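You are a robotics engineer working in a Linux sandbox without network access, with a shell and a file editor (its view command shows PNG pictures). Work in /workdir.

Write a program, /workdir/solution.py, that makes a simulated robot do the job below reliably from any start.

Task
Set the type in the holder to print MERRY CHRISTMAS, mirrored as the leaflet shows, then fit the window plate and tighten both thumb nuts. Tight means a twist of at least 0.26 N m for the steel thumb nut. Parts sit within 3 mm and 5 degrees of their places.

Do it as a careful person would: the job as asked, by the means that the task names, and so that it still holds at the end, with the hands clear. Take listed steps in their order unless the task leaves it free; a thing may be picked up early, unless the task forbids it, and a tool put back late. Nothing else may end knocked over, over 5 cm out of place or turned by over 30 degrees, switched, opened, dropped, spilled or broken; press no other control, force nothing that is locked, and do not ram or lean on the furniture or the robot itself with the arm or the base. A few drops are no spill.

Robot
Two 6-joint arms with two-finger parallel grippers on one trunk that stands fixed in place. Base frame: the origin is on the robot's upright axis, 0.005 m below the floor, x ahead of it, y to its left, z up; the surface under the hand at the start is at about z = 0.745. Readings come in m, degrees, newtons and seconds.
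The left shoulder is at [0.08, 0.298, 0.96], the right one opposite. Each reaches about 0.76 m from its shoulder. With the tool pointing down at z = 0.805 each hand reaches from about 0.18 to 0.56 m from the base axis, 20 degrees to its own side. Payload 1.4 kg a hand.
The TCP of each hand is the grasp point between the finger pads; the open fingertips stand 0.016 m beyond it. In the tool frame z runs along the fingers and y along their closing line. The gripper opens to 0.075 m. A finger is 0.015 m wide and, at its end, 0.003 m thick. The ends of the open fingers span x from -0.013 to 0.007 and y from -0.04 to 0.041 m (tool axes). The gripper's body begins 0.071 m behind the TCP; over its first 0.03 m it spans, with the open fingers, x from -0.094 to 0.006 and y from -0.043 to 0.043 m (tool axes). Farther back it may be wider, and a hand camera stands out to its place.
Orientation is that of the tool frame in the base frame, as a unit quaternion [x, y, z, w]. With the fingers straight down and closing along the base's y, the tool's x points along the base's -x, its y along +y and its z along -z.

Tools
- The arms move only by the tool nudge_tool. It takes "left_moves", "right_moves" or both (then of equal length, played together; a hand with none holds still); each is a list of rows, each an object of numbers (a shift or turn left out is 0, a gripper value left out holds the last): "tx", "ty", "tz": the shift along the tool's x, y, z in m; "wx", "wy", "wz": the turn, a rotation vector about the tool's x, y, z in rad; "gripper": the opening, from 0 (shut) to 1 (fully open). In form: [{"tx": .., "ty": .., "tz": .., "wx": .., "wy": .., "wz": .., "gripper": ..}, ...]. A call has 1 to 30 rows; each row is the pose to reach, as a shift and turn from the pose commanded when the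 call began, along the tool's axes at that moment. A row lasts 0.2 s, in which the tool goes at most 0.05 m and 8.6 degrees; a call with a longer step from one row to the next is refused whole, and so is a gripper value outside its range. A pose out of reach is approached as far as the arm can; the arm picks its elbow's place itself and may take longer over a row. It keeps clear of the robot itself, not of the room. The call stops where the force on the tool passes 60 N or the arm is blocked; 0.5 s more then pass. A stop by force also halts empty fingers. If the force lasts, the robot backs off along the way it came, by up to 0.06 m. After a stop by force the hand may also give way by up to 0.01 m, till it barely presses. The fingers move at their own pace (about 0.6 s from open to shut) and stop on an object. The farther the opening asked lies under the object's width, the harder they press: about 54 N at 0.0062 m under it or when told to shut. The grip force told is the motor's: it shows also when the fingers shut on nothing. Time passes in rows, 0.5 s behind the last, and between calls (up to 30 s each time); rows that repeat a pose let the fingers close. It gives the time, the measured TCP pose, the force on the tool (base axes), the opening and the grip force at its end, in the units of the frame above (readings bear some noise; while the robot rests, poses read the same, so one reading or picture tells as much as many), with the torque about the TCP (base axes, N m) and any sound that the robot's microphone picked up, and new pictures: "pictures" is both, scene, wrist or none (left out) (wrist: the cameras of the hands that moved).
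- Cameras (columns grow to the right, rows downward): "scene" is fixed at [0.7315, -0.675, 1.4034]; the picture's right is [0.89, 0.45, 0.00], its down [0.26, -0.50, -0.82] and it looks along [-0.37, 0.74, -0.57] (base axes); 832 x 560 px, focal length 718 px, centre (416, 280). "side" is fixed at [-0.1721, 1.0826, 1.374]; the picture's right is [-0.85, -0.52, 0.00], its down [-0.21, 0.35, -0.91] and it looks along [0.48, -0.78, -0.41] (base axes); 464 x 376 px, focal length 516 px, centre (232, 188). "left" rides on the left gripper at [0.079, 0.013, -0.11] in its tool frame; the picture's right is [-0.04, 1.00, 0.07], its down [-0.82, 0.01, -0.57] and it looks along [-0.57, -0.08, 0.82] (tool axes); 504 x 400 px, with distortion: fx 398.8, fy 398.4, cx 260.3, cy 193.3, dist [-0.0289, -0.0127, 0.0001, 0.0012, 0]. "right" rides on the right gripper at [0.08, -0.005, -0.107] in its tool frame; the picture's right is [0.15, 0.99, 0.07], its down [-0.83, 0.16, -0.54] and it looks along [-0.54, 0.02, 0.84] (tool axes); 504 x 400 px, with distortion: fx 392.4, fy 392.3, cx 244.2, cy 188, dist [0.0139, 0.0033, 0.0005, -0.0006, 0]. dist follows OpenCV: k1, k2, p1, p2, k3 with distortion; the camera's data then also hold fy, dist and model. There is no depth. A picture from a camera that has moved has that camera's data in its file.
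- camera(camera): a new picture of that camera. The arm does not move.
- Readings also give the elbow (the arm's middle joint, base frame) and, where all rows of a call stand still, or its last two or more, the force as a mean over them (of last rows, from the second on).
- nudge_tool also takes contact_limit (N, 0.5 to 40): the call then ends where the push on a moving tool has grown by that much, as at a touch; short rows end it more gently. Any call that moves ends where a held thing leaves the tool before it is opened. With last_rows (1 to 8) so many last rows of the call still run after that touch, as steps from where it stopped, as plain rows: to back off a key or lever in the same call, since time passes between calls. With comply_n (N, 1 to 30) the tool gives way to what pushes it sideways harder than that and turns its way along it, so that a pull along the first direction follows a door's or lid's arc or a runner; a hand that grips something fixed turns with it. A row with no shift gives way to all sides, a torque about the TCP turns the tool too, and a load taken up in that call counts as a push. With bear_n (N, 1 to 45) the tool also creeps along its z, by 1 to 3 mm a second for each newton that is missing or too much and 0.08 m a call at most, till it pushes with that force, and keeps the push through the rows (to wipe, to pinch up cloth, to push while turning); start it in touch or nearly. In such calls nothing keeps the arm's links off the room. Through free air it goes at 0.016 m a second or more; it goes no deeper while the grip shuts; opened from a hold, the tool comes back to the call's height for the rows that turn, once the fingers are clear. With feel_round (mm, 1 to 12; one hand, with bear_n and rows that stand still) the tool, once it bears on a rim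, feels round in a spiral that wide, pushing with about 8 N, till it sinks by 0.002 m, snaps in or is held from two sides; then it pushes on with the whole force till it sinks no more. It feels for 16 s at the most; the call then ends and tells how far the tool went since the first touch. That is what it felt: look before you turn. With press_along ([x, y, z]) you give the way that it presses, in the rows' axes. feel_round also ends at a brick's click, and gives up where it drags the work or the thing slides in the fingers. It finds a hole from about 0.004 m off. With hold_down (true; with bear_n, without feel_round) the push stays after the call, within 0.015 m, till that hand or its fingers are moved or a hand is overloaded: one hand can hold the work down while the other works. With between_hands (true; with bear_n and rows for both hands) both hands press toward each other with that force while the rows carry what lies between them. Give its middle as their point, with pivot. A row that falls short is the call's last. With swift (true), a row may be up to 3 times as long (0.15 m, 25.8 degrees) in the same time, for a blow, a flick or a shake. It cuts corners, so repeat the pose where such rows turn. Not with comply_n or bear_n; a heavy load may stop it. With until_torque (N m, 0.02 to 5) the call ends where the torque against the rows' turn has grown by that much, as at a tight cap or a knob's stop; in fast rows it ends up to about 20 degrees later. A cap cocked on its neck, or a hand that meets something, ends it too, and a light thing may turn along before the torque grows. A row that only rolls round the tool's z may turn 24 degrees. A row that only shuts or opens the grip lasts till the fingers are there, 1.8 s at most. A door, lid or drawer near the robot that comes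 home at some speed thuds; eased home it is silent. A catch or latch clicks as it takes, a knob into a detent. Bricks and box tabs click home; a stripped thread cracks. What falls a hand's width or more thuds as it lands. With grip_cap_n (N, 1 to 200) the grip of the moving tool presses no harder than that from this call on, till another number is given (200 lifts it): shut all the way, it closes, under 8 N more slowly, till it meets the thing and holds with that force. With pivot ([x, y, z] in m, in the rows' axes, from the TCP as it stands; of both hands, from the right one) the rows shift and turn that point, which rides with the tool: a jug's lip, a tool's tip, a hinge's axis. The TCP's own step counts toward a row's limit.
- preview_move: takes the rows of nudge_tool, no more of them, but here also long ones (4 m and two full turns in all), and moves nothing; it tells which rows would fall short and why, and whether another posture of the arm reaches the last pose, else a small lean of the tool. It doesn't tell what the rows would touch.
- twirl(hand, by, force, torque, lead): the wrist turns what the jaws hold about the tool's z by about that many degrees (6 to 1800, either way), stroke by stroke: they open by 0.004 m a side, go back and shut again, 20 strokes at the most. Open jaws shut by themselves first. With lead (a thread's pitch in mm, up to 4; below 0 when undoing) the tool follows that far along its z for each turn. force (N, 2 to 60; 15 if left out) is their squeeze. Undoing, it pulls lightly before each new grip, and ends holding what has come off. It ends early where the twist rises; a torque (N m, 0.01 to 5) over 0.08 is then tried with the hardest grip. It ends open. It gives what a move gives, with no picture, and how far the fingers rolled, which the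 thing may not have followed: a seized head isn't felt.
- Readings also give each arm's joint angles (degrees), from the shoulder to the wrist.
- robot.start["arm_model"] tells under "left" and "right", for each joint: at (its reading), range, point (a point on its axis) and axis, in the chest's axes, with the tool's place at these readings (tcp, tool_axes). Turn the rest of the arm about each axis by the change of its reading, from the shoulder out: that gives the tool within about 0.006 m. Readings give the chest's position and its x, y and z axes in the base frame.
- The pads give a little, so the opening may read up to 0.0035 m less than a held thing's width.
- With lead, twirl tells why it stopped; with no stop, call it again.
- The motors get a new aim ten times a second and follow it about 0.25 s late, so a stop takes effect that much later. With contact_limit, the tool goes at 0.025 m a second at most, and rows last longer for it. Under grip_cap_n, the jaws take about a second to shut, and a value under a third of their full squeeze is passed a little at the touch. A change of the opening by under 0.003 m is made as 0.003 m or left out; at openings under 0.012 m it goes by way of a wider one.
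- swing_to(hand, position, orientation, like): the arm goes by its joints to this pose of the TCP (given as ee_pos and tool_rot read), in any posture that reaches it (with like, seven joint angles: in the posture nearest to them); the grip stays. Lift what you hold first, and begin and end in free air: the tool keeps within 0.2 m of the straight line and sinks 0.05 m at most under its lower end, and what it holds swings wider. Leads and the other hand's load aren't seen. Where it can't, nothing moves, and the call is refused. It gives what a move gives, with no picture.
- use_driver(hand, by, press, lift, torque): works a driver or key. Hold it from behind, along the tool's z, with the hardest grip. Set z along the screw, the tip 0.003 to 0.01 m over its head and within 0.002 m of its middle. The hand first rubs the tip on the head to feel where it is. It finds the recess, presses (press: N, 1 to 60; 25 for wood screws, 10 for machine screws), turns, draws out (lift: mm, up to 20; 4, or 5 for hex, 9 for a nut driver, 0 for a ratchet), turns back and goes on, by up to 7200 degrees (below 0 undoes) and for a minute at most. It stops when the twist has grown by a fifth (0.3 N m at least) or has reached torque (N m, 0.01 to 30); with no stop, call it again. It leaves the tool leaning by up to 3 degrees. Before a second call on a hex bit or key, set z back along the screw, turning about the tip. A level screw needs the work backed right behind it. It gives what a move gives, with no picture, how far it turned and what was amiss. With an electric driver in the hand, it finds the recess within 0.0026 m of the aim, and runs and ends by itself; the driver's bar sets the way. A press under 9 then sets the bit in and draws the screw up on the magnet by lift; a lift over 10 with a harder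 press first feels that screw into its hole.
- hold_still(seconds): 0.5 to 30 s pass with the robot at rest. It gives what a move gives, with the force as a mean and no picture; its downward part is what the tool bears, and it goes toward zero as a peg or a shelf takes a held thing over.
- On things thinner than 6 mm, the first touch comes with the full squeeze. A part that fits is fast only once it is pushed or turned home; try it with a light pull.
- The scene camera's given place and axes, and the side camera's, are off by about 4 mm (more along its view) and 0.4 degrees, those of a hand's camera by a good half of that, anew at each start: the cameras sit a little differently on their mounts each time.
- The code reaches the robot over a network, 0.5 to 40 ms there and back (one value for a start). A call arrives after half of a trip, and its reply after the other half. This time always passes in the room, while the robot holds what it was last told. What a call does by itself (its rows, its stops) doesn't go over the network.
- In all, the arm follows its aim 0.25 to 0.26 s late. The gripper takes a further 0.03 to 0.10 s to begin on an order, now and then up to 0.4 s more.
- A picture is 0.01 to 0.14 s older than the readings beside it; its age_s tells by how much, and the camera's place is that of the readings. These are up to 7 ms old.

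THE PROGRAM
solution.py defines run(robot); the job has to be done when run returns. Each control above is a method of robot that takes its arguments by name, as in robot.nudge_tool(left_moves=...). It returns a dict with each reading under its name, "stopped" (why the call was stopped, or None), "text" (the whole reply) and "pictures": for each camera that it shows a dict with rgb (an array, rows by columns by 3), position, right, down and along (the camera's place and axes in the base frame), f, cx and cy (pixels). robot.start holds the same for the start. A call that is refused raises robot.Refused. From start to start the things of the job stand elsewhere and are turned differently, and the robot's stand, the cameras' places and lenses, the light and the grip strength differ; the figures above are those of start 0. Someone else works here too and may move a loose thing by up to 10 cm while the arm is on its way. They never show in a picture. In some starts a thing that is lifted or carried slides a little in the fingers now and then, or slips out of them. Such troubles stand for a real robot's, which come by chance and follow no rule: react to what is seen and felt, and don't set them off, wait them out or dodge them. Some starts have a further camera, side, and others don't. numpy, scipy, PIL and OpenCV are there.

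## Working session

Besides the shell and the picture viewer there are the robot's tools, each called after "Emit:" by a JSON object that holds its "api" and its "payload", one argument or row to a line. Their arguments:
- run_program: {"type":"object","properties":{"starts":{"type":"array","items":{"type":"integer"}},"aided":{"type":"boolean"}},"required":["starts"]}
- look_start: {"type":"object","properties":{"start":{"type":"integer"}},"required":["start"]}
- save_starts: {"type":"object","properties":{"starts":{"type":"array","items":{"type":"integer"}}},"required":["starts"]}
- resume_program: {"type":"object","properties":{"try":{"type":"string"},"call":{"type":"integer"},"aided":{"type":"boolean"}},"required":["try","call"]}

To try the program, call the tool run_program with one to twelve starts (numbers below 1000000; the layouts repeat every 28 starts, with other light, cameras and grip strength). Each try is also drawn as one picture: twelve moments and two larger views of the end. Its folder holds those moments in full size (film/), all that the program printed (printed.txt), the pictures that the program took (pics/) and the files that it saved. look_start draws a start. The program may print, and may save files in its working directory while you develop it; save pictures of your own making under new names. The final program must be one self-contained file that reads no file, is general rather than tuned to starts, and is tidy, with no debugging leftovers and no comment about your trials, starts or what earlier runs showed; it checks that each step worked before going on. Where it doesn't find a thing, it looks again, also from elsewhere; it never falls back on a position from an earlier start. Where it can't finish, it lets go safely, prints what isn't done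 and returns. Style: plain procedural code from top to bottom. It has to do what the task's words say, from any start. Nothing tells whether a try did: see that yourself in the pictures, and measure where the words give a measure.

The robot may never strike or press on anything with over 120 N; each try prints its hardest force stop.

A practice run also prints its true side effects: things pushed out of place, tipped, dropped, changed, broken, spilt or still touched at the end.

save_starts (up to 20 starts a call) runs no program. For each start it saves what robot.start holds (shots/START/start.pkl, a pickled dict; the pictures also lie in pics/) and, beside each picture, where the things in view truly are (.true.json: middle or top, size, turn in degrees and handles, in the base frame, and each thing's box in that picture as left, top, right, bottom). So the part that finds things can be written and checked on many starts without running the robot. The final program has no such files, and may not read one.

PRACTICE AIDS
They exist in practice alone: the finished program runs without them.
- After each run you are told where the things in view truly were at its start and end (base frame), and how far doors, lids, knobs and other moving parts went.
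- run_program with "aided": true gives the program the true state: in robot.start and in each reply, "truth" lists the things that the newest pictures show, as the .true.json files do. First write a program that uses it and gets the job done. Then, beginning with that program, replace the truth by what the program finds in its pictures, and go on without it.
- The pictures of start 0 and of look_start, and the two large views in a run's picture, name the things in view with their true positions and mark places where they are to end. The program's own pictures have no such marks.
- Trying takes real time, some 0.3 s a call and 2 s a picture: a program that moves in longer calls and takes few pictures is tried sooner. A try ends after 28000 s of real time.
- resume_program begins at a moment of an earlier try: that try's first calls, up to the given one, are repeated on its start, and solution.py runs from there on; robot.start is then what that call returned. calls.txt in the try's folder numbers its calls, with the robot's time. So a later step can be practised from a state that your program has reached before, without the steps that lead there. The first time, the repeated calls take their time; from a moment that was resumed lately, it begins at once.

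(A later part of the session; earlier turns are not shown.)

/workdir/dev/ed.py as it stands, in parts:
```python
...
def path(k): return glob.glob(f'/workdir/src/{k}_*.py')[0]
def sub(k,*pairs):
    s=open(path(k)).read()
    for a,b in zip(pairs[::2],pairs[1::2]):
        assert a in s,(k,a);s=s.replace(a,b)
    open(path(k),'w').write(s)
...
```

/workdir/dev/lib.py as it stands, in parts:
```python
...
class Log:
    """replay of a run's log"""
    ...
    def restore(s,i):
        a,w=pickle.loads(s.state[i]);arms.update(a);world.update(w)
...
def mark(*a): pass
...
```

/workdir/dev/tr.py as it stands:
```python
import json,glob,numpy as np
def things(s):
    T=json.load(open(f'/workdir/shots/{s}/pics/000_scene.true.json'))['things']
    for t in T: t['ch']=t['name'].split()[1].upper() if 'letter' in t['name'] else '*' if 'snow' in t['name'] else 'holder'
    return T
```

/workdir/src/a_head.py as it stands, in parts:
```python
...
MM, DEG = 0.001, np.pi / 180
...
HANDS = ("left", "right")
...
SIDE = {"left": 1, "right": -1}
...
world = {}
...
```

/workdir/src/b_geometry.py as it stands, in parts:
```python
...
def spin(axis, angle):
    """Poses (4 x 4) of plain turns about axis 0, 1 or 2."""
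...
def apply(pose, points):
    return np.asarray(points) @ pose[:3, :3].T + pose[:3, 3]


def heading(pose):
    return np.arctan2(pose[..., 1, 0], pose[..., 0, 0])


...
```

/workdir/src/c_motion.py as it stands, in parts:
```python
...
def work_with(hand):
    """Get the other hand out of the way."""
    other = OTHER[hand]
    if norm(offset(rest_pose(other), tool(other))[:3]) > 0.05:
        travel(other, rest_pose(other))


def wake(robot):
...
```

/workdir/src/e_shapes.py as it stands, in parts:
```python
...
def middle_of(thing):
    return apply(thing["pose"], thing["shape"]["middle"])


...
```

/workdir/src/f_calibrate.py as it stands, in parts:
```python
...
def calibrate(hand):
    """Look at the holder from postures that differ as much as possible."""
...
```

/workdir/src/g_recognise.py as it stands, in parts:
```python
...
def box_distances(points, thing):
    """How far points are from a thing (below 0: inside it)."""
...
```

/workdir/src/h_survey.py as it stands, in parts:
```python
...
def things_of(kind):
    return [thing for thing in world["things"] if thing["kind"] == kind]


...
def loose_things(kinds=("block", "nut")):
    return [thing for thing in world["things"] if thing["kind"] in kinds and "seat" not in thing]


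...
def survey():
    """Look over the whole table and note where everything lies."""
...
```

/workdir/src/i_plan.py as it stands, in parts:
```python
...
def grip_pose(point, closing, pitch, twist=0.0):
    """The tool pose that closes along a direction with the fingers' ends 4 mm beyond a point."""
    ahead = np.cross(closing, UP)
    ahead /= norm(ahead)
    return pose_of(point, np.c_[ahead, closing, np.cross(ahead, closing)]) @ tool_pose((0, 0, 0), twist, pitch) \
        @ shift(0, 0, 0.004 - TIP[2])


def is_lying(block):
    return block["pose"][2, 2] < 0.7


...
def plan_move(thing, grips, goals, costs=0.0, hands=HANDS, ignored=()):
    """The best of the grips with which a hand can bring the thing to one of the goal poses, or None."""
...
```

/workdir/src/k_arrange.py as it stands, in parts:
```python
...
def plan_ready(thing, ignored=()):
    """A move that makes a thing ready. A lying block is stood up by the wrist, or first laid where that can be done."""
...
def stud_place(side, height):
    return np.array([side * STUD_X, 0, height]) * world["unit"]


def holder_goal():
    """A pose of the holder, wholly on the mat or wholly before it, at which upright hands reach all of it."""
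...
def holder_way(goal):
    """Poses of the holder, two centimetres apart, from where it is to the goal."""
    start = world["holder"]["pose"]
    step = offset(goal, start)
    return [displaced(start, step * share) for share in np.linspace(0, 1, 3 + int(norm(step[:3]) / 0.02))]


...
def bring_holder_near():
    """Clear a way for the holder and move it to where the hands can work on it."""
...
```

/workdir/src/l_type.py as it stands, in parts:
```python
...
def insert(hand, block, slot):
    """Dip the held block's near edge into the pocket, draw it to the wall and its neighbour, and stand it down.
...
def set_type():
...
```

```bash
cd /workdir && cat src/j_handle.py src/k_arrange.py src/l_type.py; cat dev/e3.py dev/build.py dev/logwrap.py dev/lib.py dev/ed.py dev/show.sh dev/mont.py
```

```text
# ---------------------------------------------------------------- taking and putting down

def refit(view, thing, spread, reach, axes=np.eye(3), turns=(np.eye(4),)):
    """Find a thing in one view near where it should be. Gives its merit and pose."""
    shape, pose, covers = thing["shape"], thing["pose"], covers_for(thing)
    line = middle_of(thing) - view["pose"][:3, 3]
    across = np.cross(line, view["pose"][:3, 1])
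    plane = np.array([across, np.cross(line, across), line])
    shifts, trials = square_shifts(reach, reach / 8) @ (plane / norm(plane, axis=1)[:, None]), []
    for start in shift(*middle_of(thing)) @ turns @ shift(*-middle_of(thing)) @ pose:
        start = shift(*shifts[merits([view], shape, start, shifts, covers).argmax()]) @ start
        found = fit([view], shape, start, spread, (4, 2.5, 1.5), covers, axes, pose)[0]
        trials.append((merit([view], shape, found, covers), found))
    return max(trials, key=lambda trial: trial[0])


def glide(hand, goal, pace=0.008, width=None):
    """Move in a straight line, by so much in a row."""
    start = tool(hand)
    step = offset(goal, start)
    rows = 2 + int(norm(step * np.repeat((1, 0.12), 3)) / pace)
    shares = np.sin(np.linspace(0, np.pi / 2, rows + 1)[1:]) ** 1.5
    path = readings_for(hand, np.array([displaced(start, step * share) for share in shares]))[0]
    return follow(hand, np.clip(path, *JOINT_RANGE), width)


def above(pose, height):
    return shift(0, 0, height) @ pose


def see_held(hand, thing):
    """Measure how the thing sits in the hand. Gives the view."""
    arm, view, pose = arms[hand], look(hand), tool(hand)
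    turns = [pose_of(np.zeros(3), turn(pose[:3, 1] * angle * DEG)) for angle in (0, -8, 8)]
    thing["pose"] = pose @ arm["hold"]
    thing["merit"], found = refit(view, thing, (0.003, 0.002, 0.003, 0.02, 0.1, 0.02), 0.008, pose[:3, :3], turns)
    dbg("  held", thing["merit"], offset(inv(pose) @ found, arm["hold"]) / np.repeat((MM, DEG), 3))
    if thing["merit"] > 0.3:
        thing["pose"], arm["hold"] = found, inv(pose) @ found
    return view


def relocate(thing, pose):
    """Note a thing's new pose; what sits in the holder goes with it."""
    thing["pose"] = pose
    for other in seated_things() if thing is world["holder"] else ():
        other["pose"] = pose @ other["seat"]


def confirm(view, thing):
    """Tell whether the view shows a resting thing about where it should be, and note where exactly."""
    small = thing["kind"] in ("block", "nut")
    spread = (0.003, 0.003, 0.002, 0.02, 0.02, 0.1) if small else (0.005, 0.005, 0.003, 0.01, 0.01, 0.05)
    score, pose = refit(view, thing, spread, 0.01, turns=spin(2, np.array([0, -1, 1]) * (8 if small else 2) * DEG))
    dbg("  confirm", thing["kind"], score, offset(pose, thing["pose"]) / np.repeat((MM, DEG), 3))
    if score > 0.33:
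        relocate(thing, pose)
    return score > 0.33


def holds(hand):
    return arms[hand]["width"] > 0.002


def close_on(thing, plan, force=25):
    """Grip a thing as planned, after a last look at it. Tells whether it was there."""
    hand, back = plan["hand"], inv(plan["hold"])
    travel(hand, above(thing["pose"] @ back, 0.04), FULL_OPENING)
    if not confirm(look(hand), thing):
        return False
    pose = thing["pose"] @ back
    glide(hand, above(pose, 0.024), width=plan["width"] + GAPE)
    glide(hand, pose)
    steer(hand, pose, (0.001, 0.0014, 2 * DEG, 1.5 * DEG), tries=2)
    arms[hand]["hold"] = inv(tool(hand)) @ thing["pose"]
    grip(hand, 0, force)
    dbg("  gripped", arms[hand]["width"] / MM, plan["width"] / MM)
    return True


def let_go(hand, gape=GAPE):
    pose = tool(hand)
    grip(hand, arms[hand]["width"] + gape)
    glide(hand, above(pose, 0.045), 0.012)


def take(thing, plan):
    """Pick a thing up as planned. Tells whether the hand then holds it."""
    hand = plan["hand"]
    dbg("TAKE", thing["kind"], thing["sign"], middle_of(thing) / MM, hand, plan["cost"], "to", plan["goal"][:3, 3] / MM, "lean", np.arccos(-(thing["pose"] @ inv(plan["hold"]))[2, 2]) / DEG)
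    work_with(hand)
    if not close_on(thing, plan):
        return False
    glide(hand, above(tool(hand), 0.045), 0.012)
    if holds(hand):
        see_held(hand, thing)
    return holds(hand)


def carry(hand, thing, goal):
    """Carry the held thing to a pose in the air. Tells whether it is still in the hand."""
    travel(hand, goal @ inv(arms[hand]["hold"]))
    thing["pose"] = tool(hand) @ arms[hand]["hold"]
    return holds(hand)


def put_down(hand, thing, goal):
    """Set the held thing down. Tells whether it is then seen there."""
    if not carry(hand, thing, above(goal, 0.025)):
        return False
    glide(hand, above(goal, -0.001) @ inv(arms[hand]["hold"]), 0.006)
    let_go(hand)
    if goal[2, 2] > 0.9:
        foot = apply(goal, thing["shape"]["corners"])[:, 2].min()
        goal = shift(*goal[:2, 3], foot) @ spin(2, heading(goal))
    thing["pose"] = goal
    return confirm(look(hand), thing)


# ---------------------------------------------------------------- bringing things within easy reach

def ready_poses(thing):
    """Poses on free spots from which a block or nut can go straight to its place in the holder."""
    if thing["kind"] == "nut":
        upright = thing["pose"] @ grip_pose((0, 0, 0.006), (0, 1, 0), 0), 2 * NUT_RADIUS * world["unit"], 0
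        return handy_poses(thing, np.eye(4), [(hand, upright) for hand in HANDS])
    return handy_poses(thing, np.eye(4), zip(HANDS, setting_grips(thing)[::3]))


def plan_ready(thing, ignored=()):
    """A move that makes a thing ready. A lying block is stood up by the wrist, or first laid where that can be done."""
    grips, (goals, costs) = carrying_grips(thing), ready_poses(thing)
    if thing["kind"] == "nut" or not is_lying(thing):
        return plan_move(thing, grips, goals, costs, ignored=ignored)
    alignment = np.array([-pose[:3, 2] @ thing["pose"][:3, 2] for pose, _, _ in grips])
    axis, corners = np.abs(thing["pose"][2, :2]).argmin(), thing["shape"]["corners"]
    angles = np.array([0, 1, -1, 2, -2]) * (11, 8)[axis] * DEG
    tilts = [above(tilt, -apply(tilt, corners)[:, 2].min()) for tilt in spin(axis, angles)]
    plan = plan_move(thing, [one for one, along in zip(grips, alignment) if along > 0.4 and one[2] < 2.5],
                     np.vstack([goals @ tilt for tilt in tilts]), (costs + 3 * np.abs(angles)[:, None]).ravel(), ignored=ignored)
    steep = min((one for one, along in zip(grips, alignment) if along > 0.62), key=lambda one: one[2], default=grips[0])
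    flat = pose_of(np.zeros(3), np.round(spin(2, -heading(thing["pose"][:, 2:]))[:3, :3] @ thing["pose"][:3, :3]))
    flat = spin(1, 8 * DEG * (axis == 0)) @ flat
    return plan or plan_move(thing, grips, *handy_poses(thing, flat, [(hand, steep) for hand in HANDS]), ignored=ignored)


def shunt(thing, plan):
    """Move a block or nut to a free spot and make sure how it lies afterwards."""
    there = take(thing, plan) and put_down(plan["hand"], thing, plan["goal"])
    if not there or thing["kind"] == "block" and not thing["sign"] and not is_lying(thing):
        find_again(thing)
    mark("shunted")


def make_ready(things):
    """Do one move toward making one of the things ready, if need be by taking away what hems it in."""
    for thing in things:
        plan = plan_ready(thing)
        if plan:
            shunt(thing, plan)
            return True
    for thing in things:
        others = [other for other in loose_things() if other is not thing]
        plan = plan_ready(thing, others)
        if plan:
            points = hand_places(plan["hand"], thing["pose"] @ inv(plan["hold"]), plan["width"] + GAPE)
            for other in others:
                plan = box_distances(points, other).min() < 0.006 and plan_ready(other)
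                if plan:
                    shunt(other, plan)
                    return True
    return False


def stud_place(side, height):
    return np.array([side * STUD_X, 0, height]) * world["unit"]


def holder_goal():
    """A pose of the holder, wholly on the mat or wholly before it, at which upright hands reach all of it."""
    mat, edge = world["mat"], -world["mat size"][1]
    poses = []
    for across, floor in ((edge + 0.04, MAT_TOP), (edge - 0.062, TABLE_TOP)):
        pose = mat @ shift(0, across, floor - MAT_TOP + HOLDER_HEIGHT * world["unit"])
        poses.append(pose @ shift(-pose[1, 3] / pose[1, 0]))
    on_mat, before = poses
    return shift(max(0.4 - on_mat[0, 3], 0)) @ on_mat if on_mat[0, 3] < 0.43 else shift(min(0.39 - before[0, 3], 0)) @ before


def holder_way(goal):
    """Poses of the holder, two centimetres apart, from where it is to the goal."""
    start = world["holder"]["pose"]
    step = offset(goal, start)
    return [displaced(start, step * share) for share in np.linspace(0, 1, 3 + int(norm(step[:3]) / 0.02))]


def slide_holder(goal):
    """Take the holder by its studs, one in each hand, and walk it to the goal just above the mat."""
    holder, plans = world["holder"], []
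    for hand in HANDS:
        stud = apply(holder["pose"], stud_place(-SIDE[hand], 11))
        grips = [(grip_pose(stud, spin(2, yaw * DEG)[:3, 1], pitch * DEG), 0.012, pitch * DEG)
                 for yaw in range(-60, 61, 15) for pitch in range(0, 56, 5)]
        plans.append(plan_move(holder, grips, goal[None], hands=[hand]))
    if not all(plans):
        raise Unfinished("the holder is out of reach")
    work_with(HANDS[0])
    holding = [plan["hand"] for plan in plans if close_on(holder, plan, 20)]
    if len(holding) == 2 and all(map(holds, HANDS)):
        carrying = {hand: inv(holder["pose"]) @ tool(hand) for hand in HANDS}
        height = max(holder["pose"][2, 3], goal[2, 3]) + 0.012
        for pose in [above(pose, height - pose[2, 3]) for pose in holder_way(goal)] + [goal]:
            if all(map(holds, HANDS)):
                for hand in HANDS:
                    glide(hand, pose @ carrying[hand], 0.015)
                relocate(holder, pose)
    for hand in holding:
        let_go(hand)


def see_holder():
    """Look at the whole holder from above and note where it is."""
    holder = world["holder"]
    for view in close_views(holder["pose"][:3, 3], 1, (0.3, 0.34)):
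        for guess in (holder["pose"], holder_by_colour(view)[1]):
            score, pose, _ = fit_holder(view, guess, covers_for(holder))
            if score > 0.45:
                return relocate(holder, pose)
    raise Unfinished("the holder was lost from sight")


def bring_holder_near():
    """Clear a way for the holder and move it to where the hands can work on it."""
    holder, goal = world["holder"], holder_goal()
    for _ in range(30):
        if np.all(np.abs(offset(goal, holder["pose"])) < (0.015, 0.025, 0.005, 2.5 * DEG, 2.5 * DEG, 6 * DEG)):
            world["reserved"] = []
            return
        world["reserved"] = [dict(holder, pose=pose) for pose in holder_way(goal)[1:]]
        in_way = [thing for thing in loose_things() if min(
            box_distances(apply(thing["pose"], thing["shape"]["corners"]), one).min() for one in world["reserved"]) < 0.014]
        dbg("IN WAY", [thing["sign"] for thing in in_way], goal[:3, 3])
        if not in_way:
            slide_holder(goal)
            see_holder()
            mark("slid")
        elif not make_ready(in_way):
            break
    raise Unfinished("the holder could not be brought within reach")


# ---------------------------------------------------------------- setting the type

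def slot_seat(slot):
    """A slot's pose in the holder."""
    row, k = slot
    return shift(*np.array([(len(ROWS[row]) // 2 - k) * 17.5, (21, -21)[row], -POCKET_DEPTH]) * world["unit"])


def open_slots():
    """The slots that may be filled next: each row grows from both ends, so that its play is left for the last block."""
    filled, slots = [block.get("slot") for block in seated_things()], []
    for row, text in enumerate(ROWS):
        empty = [k for k in range(len(text)) if (row, k) not in filled]
        slots += [(row, k) for k in sorted(set(empty[:1] + empty[-1:])) if k != len(text) // 2 or len(empty) == 1]
    return slots


def plan_setting(block, slot):
    ways = spin(2, np.array([0, np.pi] if block["sign"] in "HI*" else [0]))
    if block["pose"][2, 2] > 0.99:
        return plan_move(block, setting_grips(block), world["holder"]["pose"] @ slot_seat(slot) @ ways)


def insert(hand, block, slot):
    """Dip the held block's near edge into the pocket, draw it to the wall and its neighbour, and stand it down.

    Tells whether it went in."""
    arm, holder, unit, seat = arms[hand], world["holder"], world["unit"], slot_seat(slot)
    outward = np.sign(seat[0, 3])
    way = spin(2, np.pi * (arm["hold"][0, 0] * SIDE[hand] > 0))

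    def block_at(along, across, up, tilt=9 * DEG):
        leaning = shift(0, -12.5 * unit) @ spin(0, tilt) @ shift(0, 12.5 * unit)
        return holder["pose"] @ seat @ shift(along * outward * MM, across * MM, up * MM + POCKET_DEPTH * unit) @ leaning @ way

    def go(slack, *place, tries=4):
        return steer(hand, block_at(*place) @ inv(arm["hold"]), (*slack, 1.5 * DEG, 0.7 * DEG), arm["hold"][:3, 3], tries)

    def where():
        return offset(inv(holder["pose"] @ seat) @ tool(hand) @ arm["hold"] @ way, np.eye(4))

    if not carry(hand, block, block_at(-3, 2.5, 28)):
        return False
    if not confirm(see_held(hand, block), holder) or block["merit"] < 0.3:
        return False
    go((0.0015 if outward else 0.0006, 0.003), -3, 2.5, 27)
    glide(hand, block_at(-3, 2.5, 4) @ inv(arm["hold"]), 0.005)
    confirm(look(hand), holder)
    dbg("  hover", where() / np.repeat((MM, DEG), 3))
    go((0.001, 0.002), -3, 2.5, 3)
    go((0.0015, 0.0009), -3, 2.5, -2.2, tries=3)
    dbg("  dipped", where() / np.repeat((MM, DEG), 3))
    go((0.0008, 0.0012), 1.5, -1, -2.5, tries=2)
    dbg("  slid", where() / np.repeat((MM, DEG), 3))
    go((0.0005, 0.001), 1.5, -1, -6.5, tries=1)
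    dbg("  down", where() / np.repeat((MM, DEG), 3))
    glide(hand, block_at(1.5, 0, -8.5, 0) @ inv(arm["hold"]), 0.004)
    dbg("  stood", where() / np.repeat((MM, DEG), 3))
    confirm(look(hand), holder)
    dbg("  SEATED", slot, where() / np.repeat((MM, DEG), 3))
    if where()[2] > 0.003:
        glide(hand, above(tool(hand), 0.04))
        return False
    block.update(slot=slot, seat=seat @ shift(where()[0]) @ way)
    relocate(holder, holder["pose"])
    let_go(hand, 0.008)
    confirm(look(hand), block)
    return True


def set_type():
    for _ in range(80):
        slots = open_slots()
        if not slots:
            return
        blocks = loose_things(["block"])
        pairs = [(block, (row, k)) for row, k in slots for block in blocks if block["sign"] == ROWS[row][k]]
        plans = [(plan_setting(block, slot), block, slot) for block, slot in pairs]
        plan, block, slot = min((one for one in plans if one[0]), key=lambda one: one[0]["cost"], default=[None] * 3)
        if plan:
            hand = plan["hand"]
            if not take(block, plan):
                find_again(block)
            elif not any(holds(hand) and insert(hand, block, slot) for _ in range(3)):
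                raise Unfinished("a block did not go in")
            mark("set")
        elif not make_ready([block for block, _ in pairs] + [block for block in blocks if not block["sign"]]):
            break
    raise Unfinished("the type is not complete")


def run(robot):
    wake(robot)
    for h in HANDS: calibrate(h);mark('cal')
    survey();mark('survey')
    print(''.join(t['sign'] or '?' for t in things_of('block')),len(things_of('nut')),round(world['plate']['merit'],2))
    bring_holder_near()
    set_type()
    for h in HANDS: work_with(h)
    mark('type')
"""build.py [final] [extra.py] [state=RUN:CALL]"""
import sys,glob,re,pickle,base64,zlib
s=''.join(open(f).read() for f in sorted(glob.glob('/workdir/src/*.py')))
if 'final' in sys.argv:
    s=re.sub(r'^ *(dbg|mark)\(.*\n','',s,flags=re.M).rstrip()+'\n'
else:
    for a in sys.argv[1:]:
        if a.startswith('state='):
            r,c=a[6:].split(':');st=pickle.load(open(f'/workdir/runs/{r}/log.pkl','rb'))[2][int(c)]
            s+=f'''
def restore(robot):
    import pickle,base64,zlib
    a,w=pickle.loads(zlib.decompress(base64.b64decode({base64.b64encode(zlib.compress(st))!r})))
    arms.update(a);world.update(w);world['robot']=robot
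'''
        else: s+=open(a).read()
    s+=open('/workdir/dev/logwrap.py').read()
compile(s,'solution.py','exec');open('/workdir/solution.py','w').write(s);print(len(s.splitlines()),'lines')

# ---- development logging
import pickle as _pk, time as _tm, traceback as _tb, builtins as _bi
_LOG=[];_TXT=[];_STATE={}
def dbg(*a):
    with np.printoptions(precision=2,suppress=True,linewidth=200):
        _TXT.append('[%d] '%len(_LOG)+' '.join('%.3g'%x if isinstance(x,(float,np.floating)) else str(x) for x in a))
class _Rec:
    def __init__(s,r): s._r=r;s.start=r.start;s.Refused=r.Refused
    def __getattr__(s,n):
        def f(**k):
            try: r=getattr(s._r,n)(**k)
            except s._r.Refused as e:
                _LOG.append((n,k,str(e)));dbg('REFUSED',n,e);raise
            _LOG.append((n,k,_pack(r)))
            if r.get('stopped'): dbg('STOPPED',r['stopped'])
            odd={a:b for a,b in r.items() if not a.startswith(('left_','right_','chest','left joints allow','right joints allow')) and a not in('stopped','text','pictures','clock','taken','truth')}
            if odd: dbg('SAID',n,odd)
            return r
        return f
def _pack(r):
    d={a:b for a,b in r.items() if a not in('text','pictures')}
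    d['pictures']={k:dict(c,rgb=cv2.imencode('.png',c['rgb'])[1]) for k,c in r.get('pictures',{}).items()}
    return d
def mark(name):
    _STATE[len(_LOG)]=_pk.dumps((arms,{k:v for k,v in world.items() if k not in('robot','views')}));dbg('MARK',name)
_run=run
def run(robot):
    t=_tm.time();c=_tm.process_time()
    try: _run(_Rec(robot))
    except Exception: dbg(_tb.format_exc());_bi.print(_tb.format_exc()[-300:])
    _bi.print('real %.0f cpu %.0f'%(_tm.time()-t,_tm.process_time()-c))
    _pk.dump((_pack(robot.start),_LOG,_STATE),open('log.pkl','wb'));open('dbg.txt','w').write('\n'.join(_TXT)+'\n')
import os;os.environ['OMP_NUM_THREADS']=os.environ['OPENBLAS_NUM_THREADS']='1'
import glob,sys,pickle,time
for _f in sorted(glob.glob('/workdir/src/*.py')): exec(compile(open(_f).read(),_f,'exec'))
from plot import panel,grid
from tr import things
np.set_printoptions(precision=2,suppress=True,linewidth=170)
def oldviews(s):
    import gridfit
    M,log=gridfit.load(f'/workdir/runs/007_start{s}/log.pkl');P=pickle.load(open(f'/workdir/dev/P{s}.pkl','rb'));V=[]
    for i,(t,R) in P.items():
        v=view_of(log[i]['pictures'][log[i]['h']],pose_of(t,R));v['hand']=log[i]['h'];v['log']=log[i];V.append(v)
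    return V
def draw(view,items,zoom=2,centre=None,half=None,gain=1.3):
    im=view['rgb'];o=np.zeros(2)
    if centre is not None:
        c=project(view,np.array(centre,float)).round();o=c-half;im=cv2.getRectSubPix(im.astype(np.uint8),(2*half+1,2*half+1),tuple(map(float,c)))
    im=cv2.convertScaleAbs(cv2.resize(im,None,fx=zoom,fy=zoom,interpolation=cv2.INTER_CUBIC).clip(0,255),alpha=gain)[...,::-1].copy()
    for k,(sh,pose,*cov) in enumerate(items):
        e=in_sight(view,sh,pose,*cov)
        for p in (project(view,apply(pose,e[:,:3]))-o+.5)*zoom-.5: cv2.circle(im,tuple((p*16).round().astype(int).tolist()),14,[(0,255,0),(255,0,255),(0,255,255),(255,255,0)][k%4],-1,cv2.LINE_AA,4)
    return im
class Log:
    """replay of a run's log"""
    def __init__(s,run):
        if not os.path.isdir(f'/workdir/runs/{run}'): run=os.path.basename(sorted(glob.glob(f'/workdir/runs/*_start{run}'))[-1])
        s.run=run;s.start,s.calls,s.state=pickle.load(open(f'/workdir/runs/{run}/log.pkl','rb'))
    def pic(s,i):
        (h,p),=s.calls[i][2]['pictures'].items();return h,dict(p,rgb=cv2.imdecode(p['rgb'],1))
    def restore(s,i):
        a,w=pickle.loads(s.state[i]);arms.update(a);world.update(w)
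def dbg(*a): print(*['%.3g'%x if isinstance(x,(float,np.floating)) else x for x in a])
def mark(*a): pass
class Stub:
    def __init__(s,L): s.L=L;s.start=dict(L.start,pictures={k:dict(p,rgb=cv2.imdecode(p['rgb'],1)) for k,p in L.start['pictures'].items()})
    def swing_to(s,**k): return s.start
    hold_still=nudge_tool=swing_to
    def camera(s,camera): return {'pictures':dict([s.L.pic(s.i)])}
def views(L,lo=0,hi=10**9):
    R=world['robot']=Stub(L)
    for i,(n,k,r) in enumerate(L.calls[:hi]):
        if i<lo-12 or isinstance(r,str): continue
        if 'left_ee_pos' in r: take_readings(r)
        if n=='camera' and i>=lo and k['camera'] in HANDS: R.i=i;yield dict(look(k['camera']),i=i)
def truth(s):
    """true things in the calibrated frame (start state)"""
    T=things(s);H=T[0];u=H['size'][0]/260;Z=world['holder']['pose']@inv(shift(*H['centre'][:2],H['foot_top_z'][0]+19.5*u)@spin(2,H['yaw']*DEG))
    for t in T: t['pose']=Z@shift(*t['centre'][:2],t['foot_top_z'][0])@spin(2,t['yaw']*DEG);t['mid']=apply(Z,t['centre'])
    return T[1:]
import glob,re
def path(k): return glob.glob(f'/workdir/src/{k}_*.py')[0]
def sub(k,*pairs):
    s=open(path(k)).read()
    for a,b in zip(pairs[::2],pairs[1::2]):
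        assert a in s,(k,a);s=s.replace(a,b)
    open(path(k),'w').write(s)
def fn(name,text):
    """replace the function name by text"""
    for p in glob.glob('/workdir/src/*.py'):
        s=open(p).read();m=re.search(r'^def %s\(.*?\n\n\n'%name,s,flags=re.M|re.S)
        if m: open(p,'w').write(s[:m.start()]+(text.strip('\n')+'\n\n\n' if text else '')+s[m.end():]);return
    raise KeyError(name)
#!/bin/bash
# show.sh run from to [grep -v pattern]
awk -v a=$2 -v b=$3 '{if(match($0,/^\[[0-9]+\]/))n=substr($0,2,RLENGTH-2)+0; if(n>=a&&n<=b)print}' /workdir/runs/$1/dbg.txt | grep -Ev "${4:-steer}" | sed -E 's/np.float64//g;s/array//g;s/([0-9]\.[0-9]{2})[0-9]+/\1/g;s/\[ +/[/g;s/ +\]/]/g' | tr -s ' ' | cut -c1-200
import sys,cv2,numpy as np,os
# mont.py out cols scale files...
out,cols,sc=sys.argv[1],int(sys.argv[2]),float(sys.argv[3])
ims=[]
for f in sys.argv[4:]:
    im=cv2.imread(f);im=cv2.resize(im,None,fx=sc,fy=sc,interpolation=cv2.INTER_CUBIC if sc>1 else cv2.INTER_AREA)
    cv2.putText(im,os.path.basename(f)[:-4],(3,14),0,0.5,(0,255,255),1);ims.append(im)
H=max(i.shape[0] for i in ims);W=max(i.shape[1] for i in ims)
rows=(len(ims)+cols-1)//cols
M=np.zeros((rows*H,cols*W,3),np.uint8)
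for k,i in enumerate(ims): M[k//cols*H:k//cols*H+i.shape[0],k%cols*W:k%cols*W+i.shape[1]]=i
cv2.imwrite(out,M,[cv2.IMWRITE_JPEG_QUALITY,93])
```

View /workdir/start0/pics/000_scene.png

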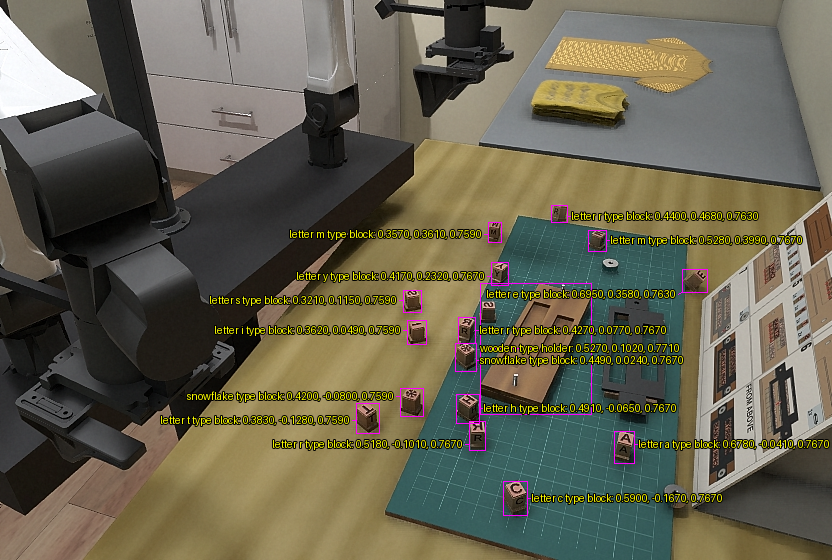

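```bash
cd /workdir && cat > /tmp/a.py <<'EOF'
import sys;sys.path.insert(0,'/workdir/dev')
from ed import *
sub('i','    ahead /= norm(ahead)\n','    ahead = ahead / norm(ahead)\n')
EOF
python /tmp/a.py; cat > dev/h1.py <<'EOF'
from lib import *
for run,c in (('015_start7',145),('015_start21',147)):
    L=Log(run);L.restore(c)
    holder=world['holder'];goal=holder_goal();print(run,holder['pose'][:3,3],heading(holder['pose'])/DEG,goal[:3,3],heading(goal)/DEG,world['mat'][:3,3],world['mat size'])
    world["reserved"] = [dict(holder, pose=pose) for pose in holder_way(goal)[1:]]
    in_way = [thing for thing in loose_things() if min(box_distances(apply(thing["pose"], thing["shape"]["corners"]), one).min() for one in world["reserved"]) < 0.014]
    print([t['sign'] for t in in_way])
    for t in loose_things():
        t0=time.time();p=plan_ready(t)
        print(t['kind'],t['sign'],middle_of(t),is_lying(t),p and (p['hand'],round(p['cost'],2),p['goal'][:3,3]),round(time.time()-t0,2))
    for hand in HANDS:
        stud = apply(holder["pose"], stud_place(-SIDE[hand], 11))
        grips = [(grip_pose(stud, spin(2, yaw * DEG)[:3, 1], pitch * DEG), 0.012, pitch * DEG)
                 for yaw in range(-60, 61, 15) for pitch in range(0, 56, 5)]
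        p=plan_move(holder, grips, goal[None], hands=[hand]);print(p and p['cost'])
EOF
cd dev && python h1.py
```

```text
015_start7 [ 0.49 -0.08  0.77] -106.40975603459383 [0.34 0.   0.76] -91.2730331420898 [ 0.55 -0.09  0.75] [0.32 0.15]
['R', 'H', 'R', 'M', 'S', None, None]
block S [ 0.64 -0.36  0.76] False ('right', np.float64(0.64), array([ 0.44, -0.28,  0.75])) 0.18
block R [0.34 0.14 0.75] False ('right', np.float64(0.44), array([ 0.3 , -0.46,  0.74])) 0.2
block H [0.55 0.06 0.76] False ('left', np.float64(0.37), array([0.4 , 0.4 , 0.74])) 0.17
block M [ 0.31 -0.23  0.75] False ('right', np.float64(0.21), array([ 0.32, -0.22,  0.74])) 0.18
block R [ 0.35 -0.03  0.75] False ('right', np.float64(0.3), array([ 0.44, -0.28,  0.75])) 0.21
block R [0.39 0.27 0.75] False ('left', np.float64(0.06), array([0.38, 0.3 , 0.74])) 0.18
block Y [ 0.29 -0.36  0.75] False ('right', np.float64(0.06), array([ 0.32, -0.4 ,  0.74])) 0.17
block A [0.51 0.17 0.76] False ('left', np.float64(0.49), array([0.36, 0.36, 0.74])) 0.21
block E [ 0.53 -0.28  0.76] False ('right', np.float64(0.35), array([ 0.3 , -0.46,  0.74])) 0.19
block * [0.28 0.2  0.75] False ('left', np.float64(0.2), array([0.4 , 0.4 , 0.74])) 0.19
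block C [ 0.4  -0.37  0.76] False ('right', np.float64(0.04), array([ 0.42, -0.3 ,  0.75])) 0.18
block M [0.37 0.03 0.75] False ('left', np.float64(0.01), array([0.4 , 0.4 , 0.74])) 0.18
block S [ 0.42 -0.04  0.76] False ('right', np.float64(0.06), array([ 0.44, -0.28,  0.75])) 0.18
block I [ 0.43 -0.46  0.75] False ('right', np.float64(0.32), array([ 0.36, -0.44,  0.74])) 0.21
nut None [0.67 0.09 0.75] False ('left', np.float64(0.51), array([0.36, 0.36, 0.74])) 0.28
block None [ 0.38 -0.05  0.75] True ('right', np.float64(1.61), array([ 0.26, -0.5 ,  0.74])) 0.24
block None [0.37 0.15 0.75] True ('right', np.float64(4.53), array([ 0.26, -0.5 ,  0.74])) 0.24
nut None [ 0.65 -0.29  0.75] False ('right', np.float64(0.38), array([ 0.44, -0.28,  0.75])) 0.27
0.27198383648216096
0.00023256432330717502
015_start21 [ 0.54 -0.01  0.77] -76.27159781053088 [0.37 0.   0.76] -77.11483097076416 [ 0.59 -0.    0.75] [0.33 0.15]
['R', 'T', 'I', '*', None]
block S [ 0.65 -0.2   0.76] False ('right', np.float64(0.7), array([ 0.42, -0.46,  0.74])) 0.19
block A [ 0.55 -0.33  0.76] False ('right', np.float64(0.36), array([ 0.38, -0.5 ,  0.74])) 0.19
block M [ 0.48 -0.17  0.76] False ('right', np.float64(0.19), array([ 0.36, -0.42,  0.74])) 0.2
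block Y [ 0.73 -0.23  0.76] False ('right', np.float64(2.61), array([ 0.46, -0.32,  0.74])) 0.19
block R [ 0.33 -0.    0.75] False ('right', np.float64(0.02), array([ 0.36, -0.42,  0.74])) 0.19
block T [ 0.41 -0.12  0.75] False ('right', np.float64(0.22), array([ 0.36, -0.28,  0.74])) 0.19
block C [0.55 0.24 0.76] False ('left', np.float64(0.42), array([0.32, 0.32, 0.74])) 0.2
block I [ 0.35 -0.1   0.75] False ('right', np.float64(0.23), array([ 0.36, -0.28,  0.74])) 0.22
block * [ 0.37 -0.05  0.75] False ('left', np.float64(0.08), array([0.32, 0.38, 0.74])) 0.19
block M [0.55 0.15 0.76] False ('left', np.float64(0.49), array([0.26, 0.18, 0.74])) 0.2
block * [0.33 0.23 0.75] False ('left', np.float64(0.11), array([0.32, 0.2 , 0.74])) 0.19
block S [0.28 0.08 0.75] False ('right', np.float64(0.21), array([ 0.36, -0.28,  0.74])) 0.21
block E [0.47 0.2  0.76] False ('left', np.float64(0.39), array([0.32, 0.32, 0.74])) 0.21
block None [0.39 0.02 0.75] True ('right', np.float64(0.8), array([ 0.32, -0.24,  0.74])) 0.22
block None [ 0.53 -0.4   0.75] True ('right', np.float64(0.93), array([ 0.41, -0.32,  0.75])) 0.28
block None [ 0.46 -0.23  0.75] True ('right', np.float64(0.78), array([ 0.32, -0.24,  0.74])) 0.22
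nut None [0.5  0.16 0.75] False ('left', np.float64(0.01), array([0.28, 0.44, 0.74])) 0.26
nut None [ 0.62 -0.17  0.75] False ('right', np.float64(0.37), array([ 0.36, -0.42,  0.74])) 0.27
0.10223719338538484
0.6992952862697213
```

```bash
cd /workdir && cat > dev/e6.py <<'EOF'
def run(robot):
    wake(robot)
    for h in HANDS: calibrate(h);mark('cal')
    survey();mark('survey')
    print(''.join(t['sign'] or '?' for t in things_of('block')),len(things_of('nut')),round(world['plate']['merit'],2))
    bring_holder_near();mark('near')
    set_type()
    for h in HANDS: work_with(h)
    mark('type')
EOF
python dev/build.py dev/e6.py
```

```text
1754 lines
```

Emit:
{"api": "run_program", "payload": {
  "starts": [7,21,4],
  "aided": true
}}

```text
start 7: the program ran to its end; ended at 1338 s after 791 calls; force stops 0; side effects: none; picture: runs/016_start7/film.png
truly, at the start (base frame, m): wooden type holder middle [0.49, -0.079, 0.756], turned -107.0 degrees; snowflake type block middle [0.286, 0.199, 0.744], turned -127.0 degrees; letter m type block middle [0.312, -0.236, 0.744], turned -89.0 degrees; letter e type block middle [0.534, -0.282, 0.752], turned -31.0 degrees; letter r type block middle [0.342, 0.14, 0.744], turned 132.0 degrees; letter r type block middle [0.348, -0.031, 0.744], turned 171.0 degrees; letter y type block middle [0.291, -0.362, 0.744], turned -152.0 degrees; snowflake type block middle [0.381, 0.146, 0.739], turned -47.0 degrees; letter c type block middle [0.407, -0.366, 0.752], turned -161.0 degrees; letter h type block middle [0.559, 0.065, 0.752], turned -160.0 degrees; letter r type block middle [0.392, 0.27, 0.744], turned -43.0 degrees; letter i type block middle [0.439, -0.456, 0.744], turned -58.0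 degrees; letter s type block middle [0.422, -0.038, 0.752], turned -108.0 degrees; letter t type block middle [0.38, -0.046, 0.739], turned -33.0 degrees; letter m type block middle [0.369, 0.032, 0.744], turned -35.0 degrees; letter a type block middle [0.514, 0.172, 0.752], turned 160.0 degrees
truly, at the end (base frame, m): wooden type holder middle [0.341, 0.001, 0.749], turned -91.0 degrees; snowflake type block middle [0.361, 0.051, 0.757], turned -91.0 degrees; letter m type block middle [0.321, 0.036, 0.757], turned -91.0 degrees; letter e type block middle [0.36, -0.017, 0.757], turned -92.0 degrees; letter r type block middle [0.361, 0.018, 0.757], turned -91.0 degrees; letter r type block middle [0.323, -0.268, 0.741], turned -39.0 degrees; letter y type block middle [0.361, 0.035, 0.757], turned -90.0 degrees; snowflake type block middle [0.36, -0.05, 0.757], turned -91.0 degrees; letter c type block middle [0.319, -0.082, 0.758], turned -92.0 degrees; letter h type block middle [0.212, -0.106, 0.739], turned -2.0 degrees; letter r type block middle [0.361, 0.001, 0.757], turned -90.0 degrees; letter i type block middle [0.32, -0.054, 0.754], turned -11.0 degrees; letter s type block middle [0.322, 0.069, 0.757], turned -91.0 degrees; letter t type block middle [0.321, 0.019, 0.757], turned -91.0 degrees; letter m type block middle [0.36, -0.034, 0.757], turned -91.0 degrees; letter a type block middle [0.321, 0.052, 0.757], turned -91.0 degrees
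SRHMRREY*ACMSI?? 2 0.62
real 853 cpu 37

start 21: the program ran to its end; ended at 1159 s after 684 calls; force stops 0; side effects: ty t is still touched; picture: runs/016_start21/film.png
truly, at the start (base frame, m): wooden type holder middle [0.542, -0.008, 0.76], turned -76.0 degrees; snowflake type block middle [0.332, 0.225, 0.748], turned -140.0 degrees; letter m type block middle [0.48, -0.168, 0.756], turned 128.0 degrees; letter e type block middle [0.474, 0.202, 0.756], turned -173.0 degrees; letter r type block middle [0.334, -0.004, 0.748], turned -157.0 degrees; letter r type block middle [0.465, -0.23, 0.742], turned 40.0 degrees; letter y type block middle [0.735, -0.225, 0.756], turned 34.0 degrees; snowflake type block middle [0.374, -0.052, 0.748], turned -3.0 degrees; letter c type block middle [0.555, 0.244, 0.756], turned -153.0 degrees; letter h type block middle [0.538, -0.402, 0.745], turned -169.0 degrees; letter r type block middle [0.389, 0.022, 0.745], turned -67.0 degrees; letter i type block middle [0.35, -0.099, 0.748], turned 101.0 degrees; letter s type block middle [0.281, 0.081, 0.748], turned 159.0 degrees; letter t type block middle [0.42, -0.119, 0.745], turned 113.0 degrees; letter m type block middle [0.55, 0.154, 0.756], turned -163.0 degrees; letter a type block middle [0.55, -0.33, 0.756], turned 73.0 degrees
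truly, at the end (base frame, m): wooden type holder middle [0.375, -0.001, 0.752], turned -78.0 degrees; snowflake type block middle [0.406, -0.048, 0.761], turned 102.0 degrees; letter m type block middle [0.403, -0.032, 0.761], turned -78.0 degrees; letter e type block middle [0.399, -0.015, 0.761], turned -78.0 degrees; letter r type block middle [0.391, 0.021, 0.761], turned -78.0 degrees; letter r type block middle [0.465, -0.23, 0.742], turned 40.0 degrees; letter y type block middle [0.388, 0.038, 0.761], turned -78.0 degrees; snowflake type block middle [0.384, 0.054, 0.761], turned 102.0 degrees; letter c type block middle [0.369, -0.074, 0.761], turned -78.0 degrees; letter h type block middle [0.538, -0.402, 0.745], turned -169.0 degrees; letter r type block middle [0.395, 0.002, 0.761], turned -78.0 degrees; letter i type block middle [0.32, 0.378, 0.748], turned -159.0 degrees; letter s type block middle [0.281, 0.081, 0.748], turned 159.0 degrees; letter t type block middle [0.344, 0.024, 0.825], turned -76.0 degrees; letter m type block middle [0.348, 0.03, 0.761], turned -78.0 degrees; letter a type block middle [0.344, 0.046, 0.761], turned -78.0 degrees
IMSAYMC*SRE*T??? 2 0.65
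  File "solution.py", line 1751, in run
    try: _run(_Rec(robot))
         ~~~~^^^^^^^^^^^^^
  File "solution.py", line 1719, in run
    set_type()
    ~~~~~~~~^^
  File "solution.py", line 1706, in set_type
    raise Unfinished("a block did not go in")
<run_path>.Unfinished: a block did not go in

real 778 cpu 35

start 4: the program ran to its end; ended at 1394 s after 852 calls; force stops 0; side effects: ty s is still touched; picture: runs/016_start4/film.png
truly, at the start (base frame, m): wooden type holder middle [0.514, -0.075, 0.758], turned -108.0 degrees; snowflake type block middle [0.306, -0.024, 0.746], turned 153.0 degrees; letter m type block middle [0.565, -0.352, 0.753], turned 157.0 degrees; letter e type block middle [0.588, 0.253, 0.753], turned 151.0 degrees; letter r type block middle [0.356, 0.118, 0.746], turned 154.0 degrees; letter r type block middle [0.322, -0.193, 0.746], turned 81.0 degrees; letter y type block middle [0.282, -0.231, 0.746], turned -74.0 degrees; snowflake type block middle [0.453, 0.037, 0.753], turned 69.0 degrees; letter c type block middle [0.616, 0.264, 0.753], turned -16.0 degrees; letter h type block middle [0.396, -0.142, 0.753], turned 120.0 degrees; letter r type block middle [0.444, -0.035, 0.753], turned 97.0 degrees; letter i type block middle [0.421, -0.088, 0.753], turned 7.0 degrees; letter s type block middle [0.407, -0.27, 0.753], turned 110.0 degrees; letter t type block middle [0.522, 0.256, 0.753], turned 72.0 degrees; letter m type block middle [0.386, -0.039, 0.746], turned 89.0 degrees; letter a type block middle [0.714, 0.136, 0.753], turned -60.0 degrees
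truly, at the end (base frame, m): wooden type holder middle [0.363, -0.003, 0.75], turned -99.0 degrees; snowflake type block middle [0.393, 0.047, 0.759], turned -99.0 degrees; letter m type block middle [0.378, -0.041, 0.759], turned -99.0 degrees; letter e type block middle [0.381, -0.024, 0.759], turned -99.0 degrees; letter r type block middle [0.336, -0.036, 0.759], turned -99.0 degrees; letter r type block middle [0.383, -0.007, 0.759], turned -100.0 degrees; letter y type block middle [0.39, 0.03, 0.759], turned -99.0 degrees; snowflake type block middle [0.375, -0.059, 0.759], turned -99.0 degrees; letter c type block middle [0.33, -0.07, 0.759], turned -99.0 degrees; letter h type block middle [0.333, -0.053, 0.759], turned -99.0 degrees; letter r type block middle [0.387, 0.013, 0.759], turned -99.0 degrees; letter i type block middle [0.34, -0.011, 0.76], turned 81.0 degrees; letter s type block middle [0.353, 0.07, 0.759], turned -99.0 degrees; letter t type block middle [0.348, 0.012, 0.759], turned -105.0 degrees; letter m type block middle [0.347, 0.033, 0.759], turned -99.0 degrees; letter a type block middle [0.351, 0.053, 0.759], turned -99.0 degrees
EMA*RTRHYRI*MSC? 2 0.68
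  File "solution.py", line 1751, in run
    try: _run(_Rec(robot))
         ~~~~^^^^^^^^^^^^^
  File "solution.py", line 1719, in run
    set_type()
    ~~~~~~~~^^
  File "solution.py", line 1706, in set_type
    raise Unfinished("a block did not go in")
<run_path>.Unfinished: a block did not go in

real 944 cpu 39
```

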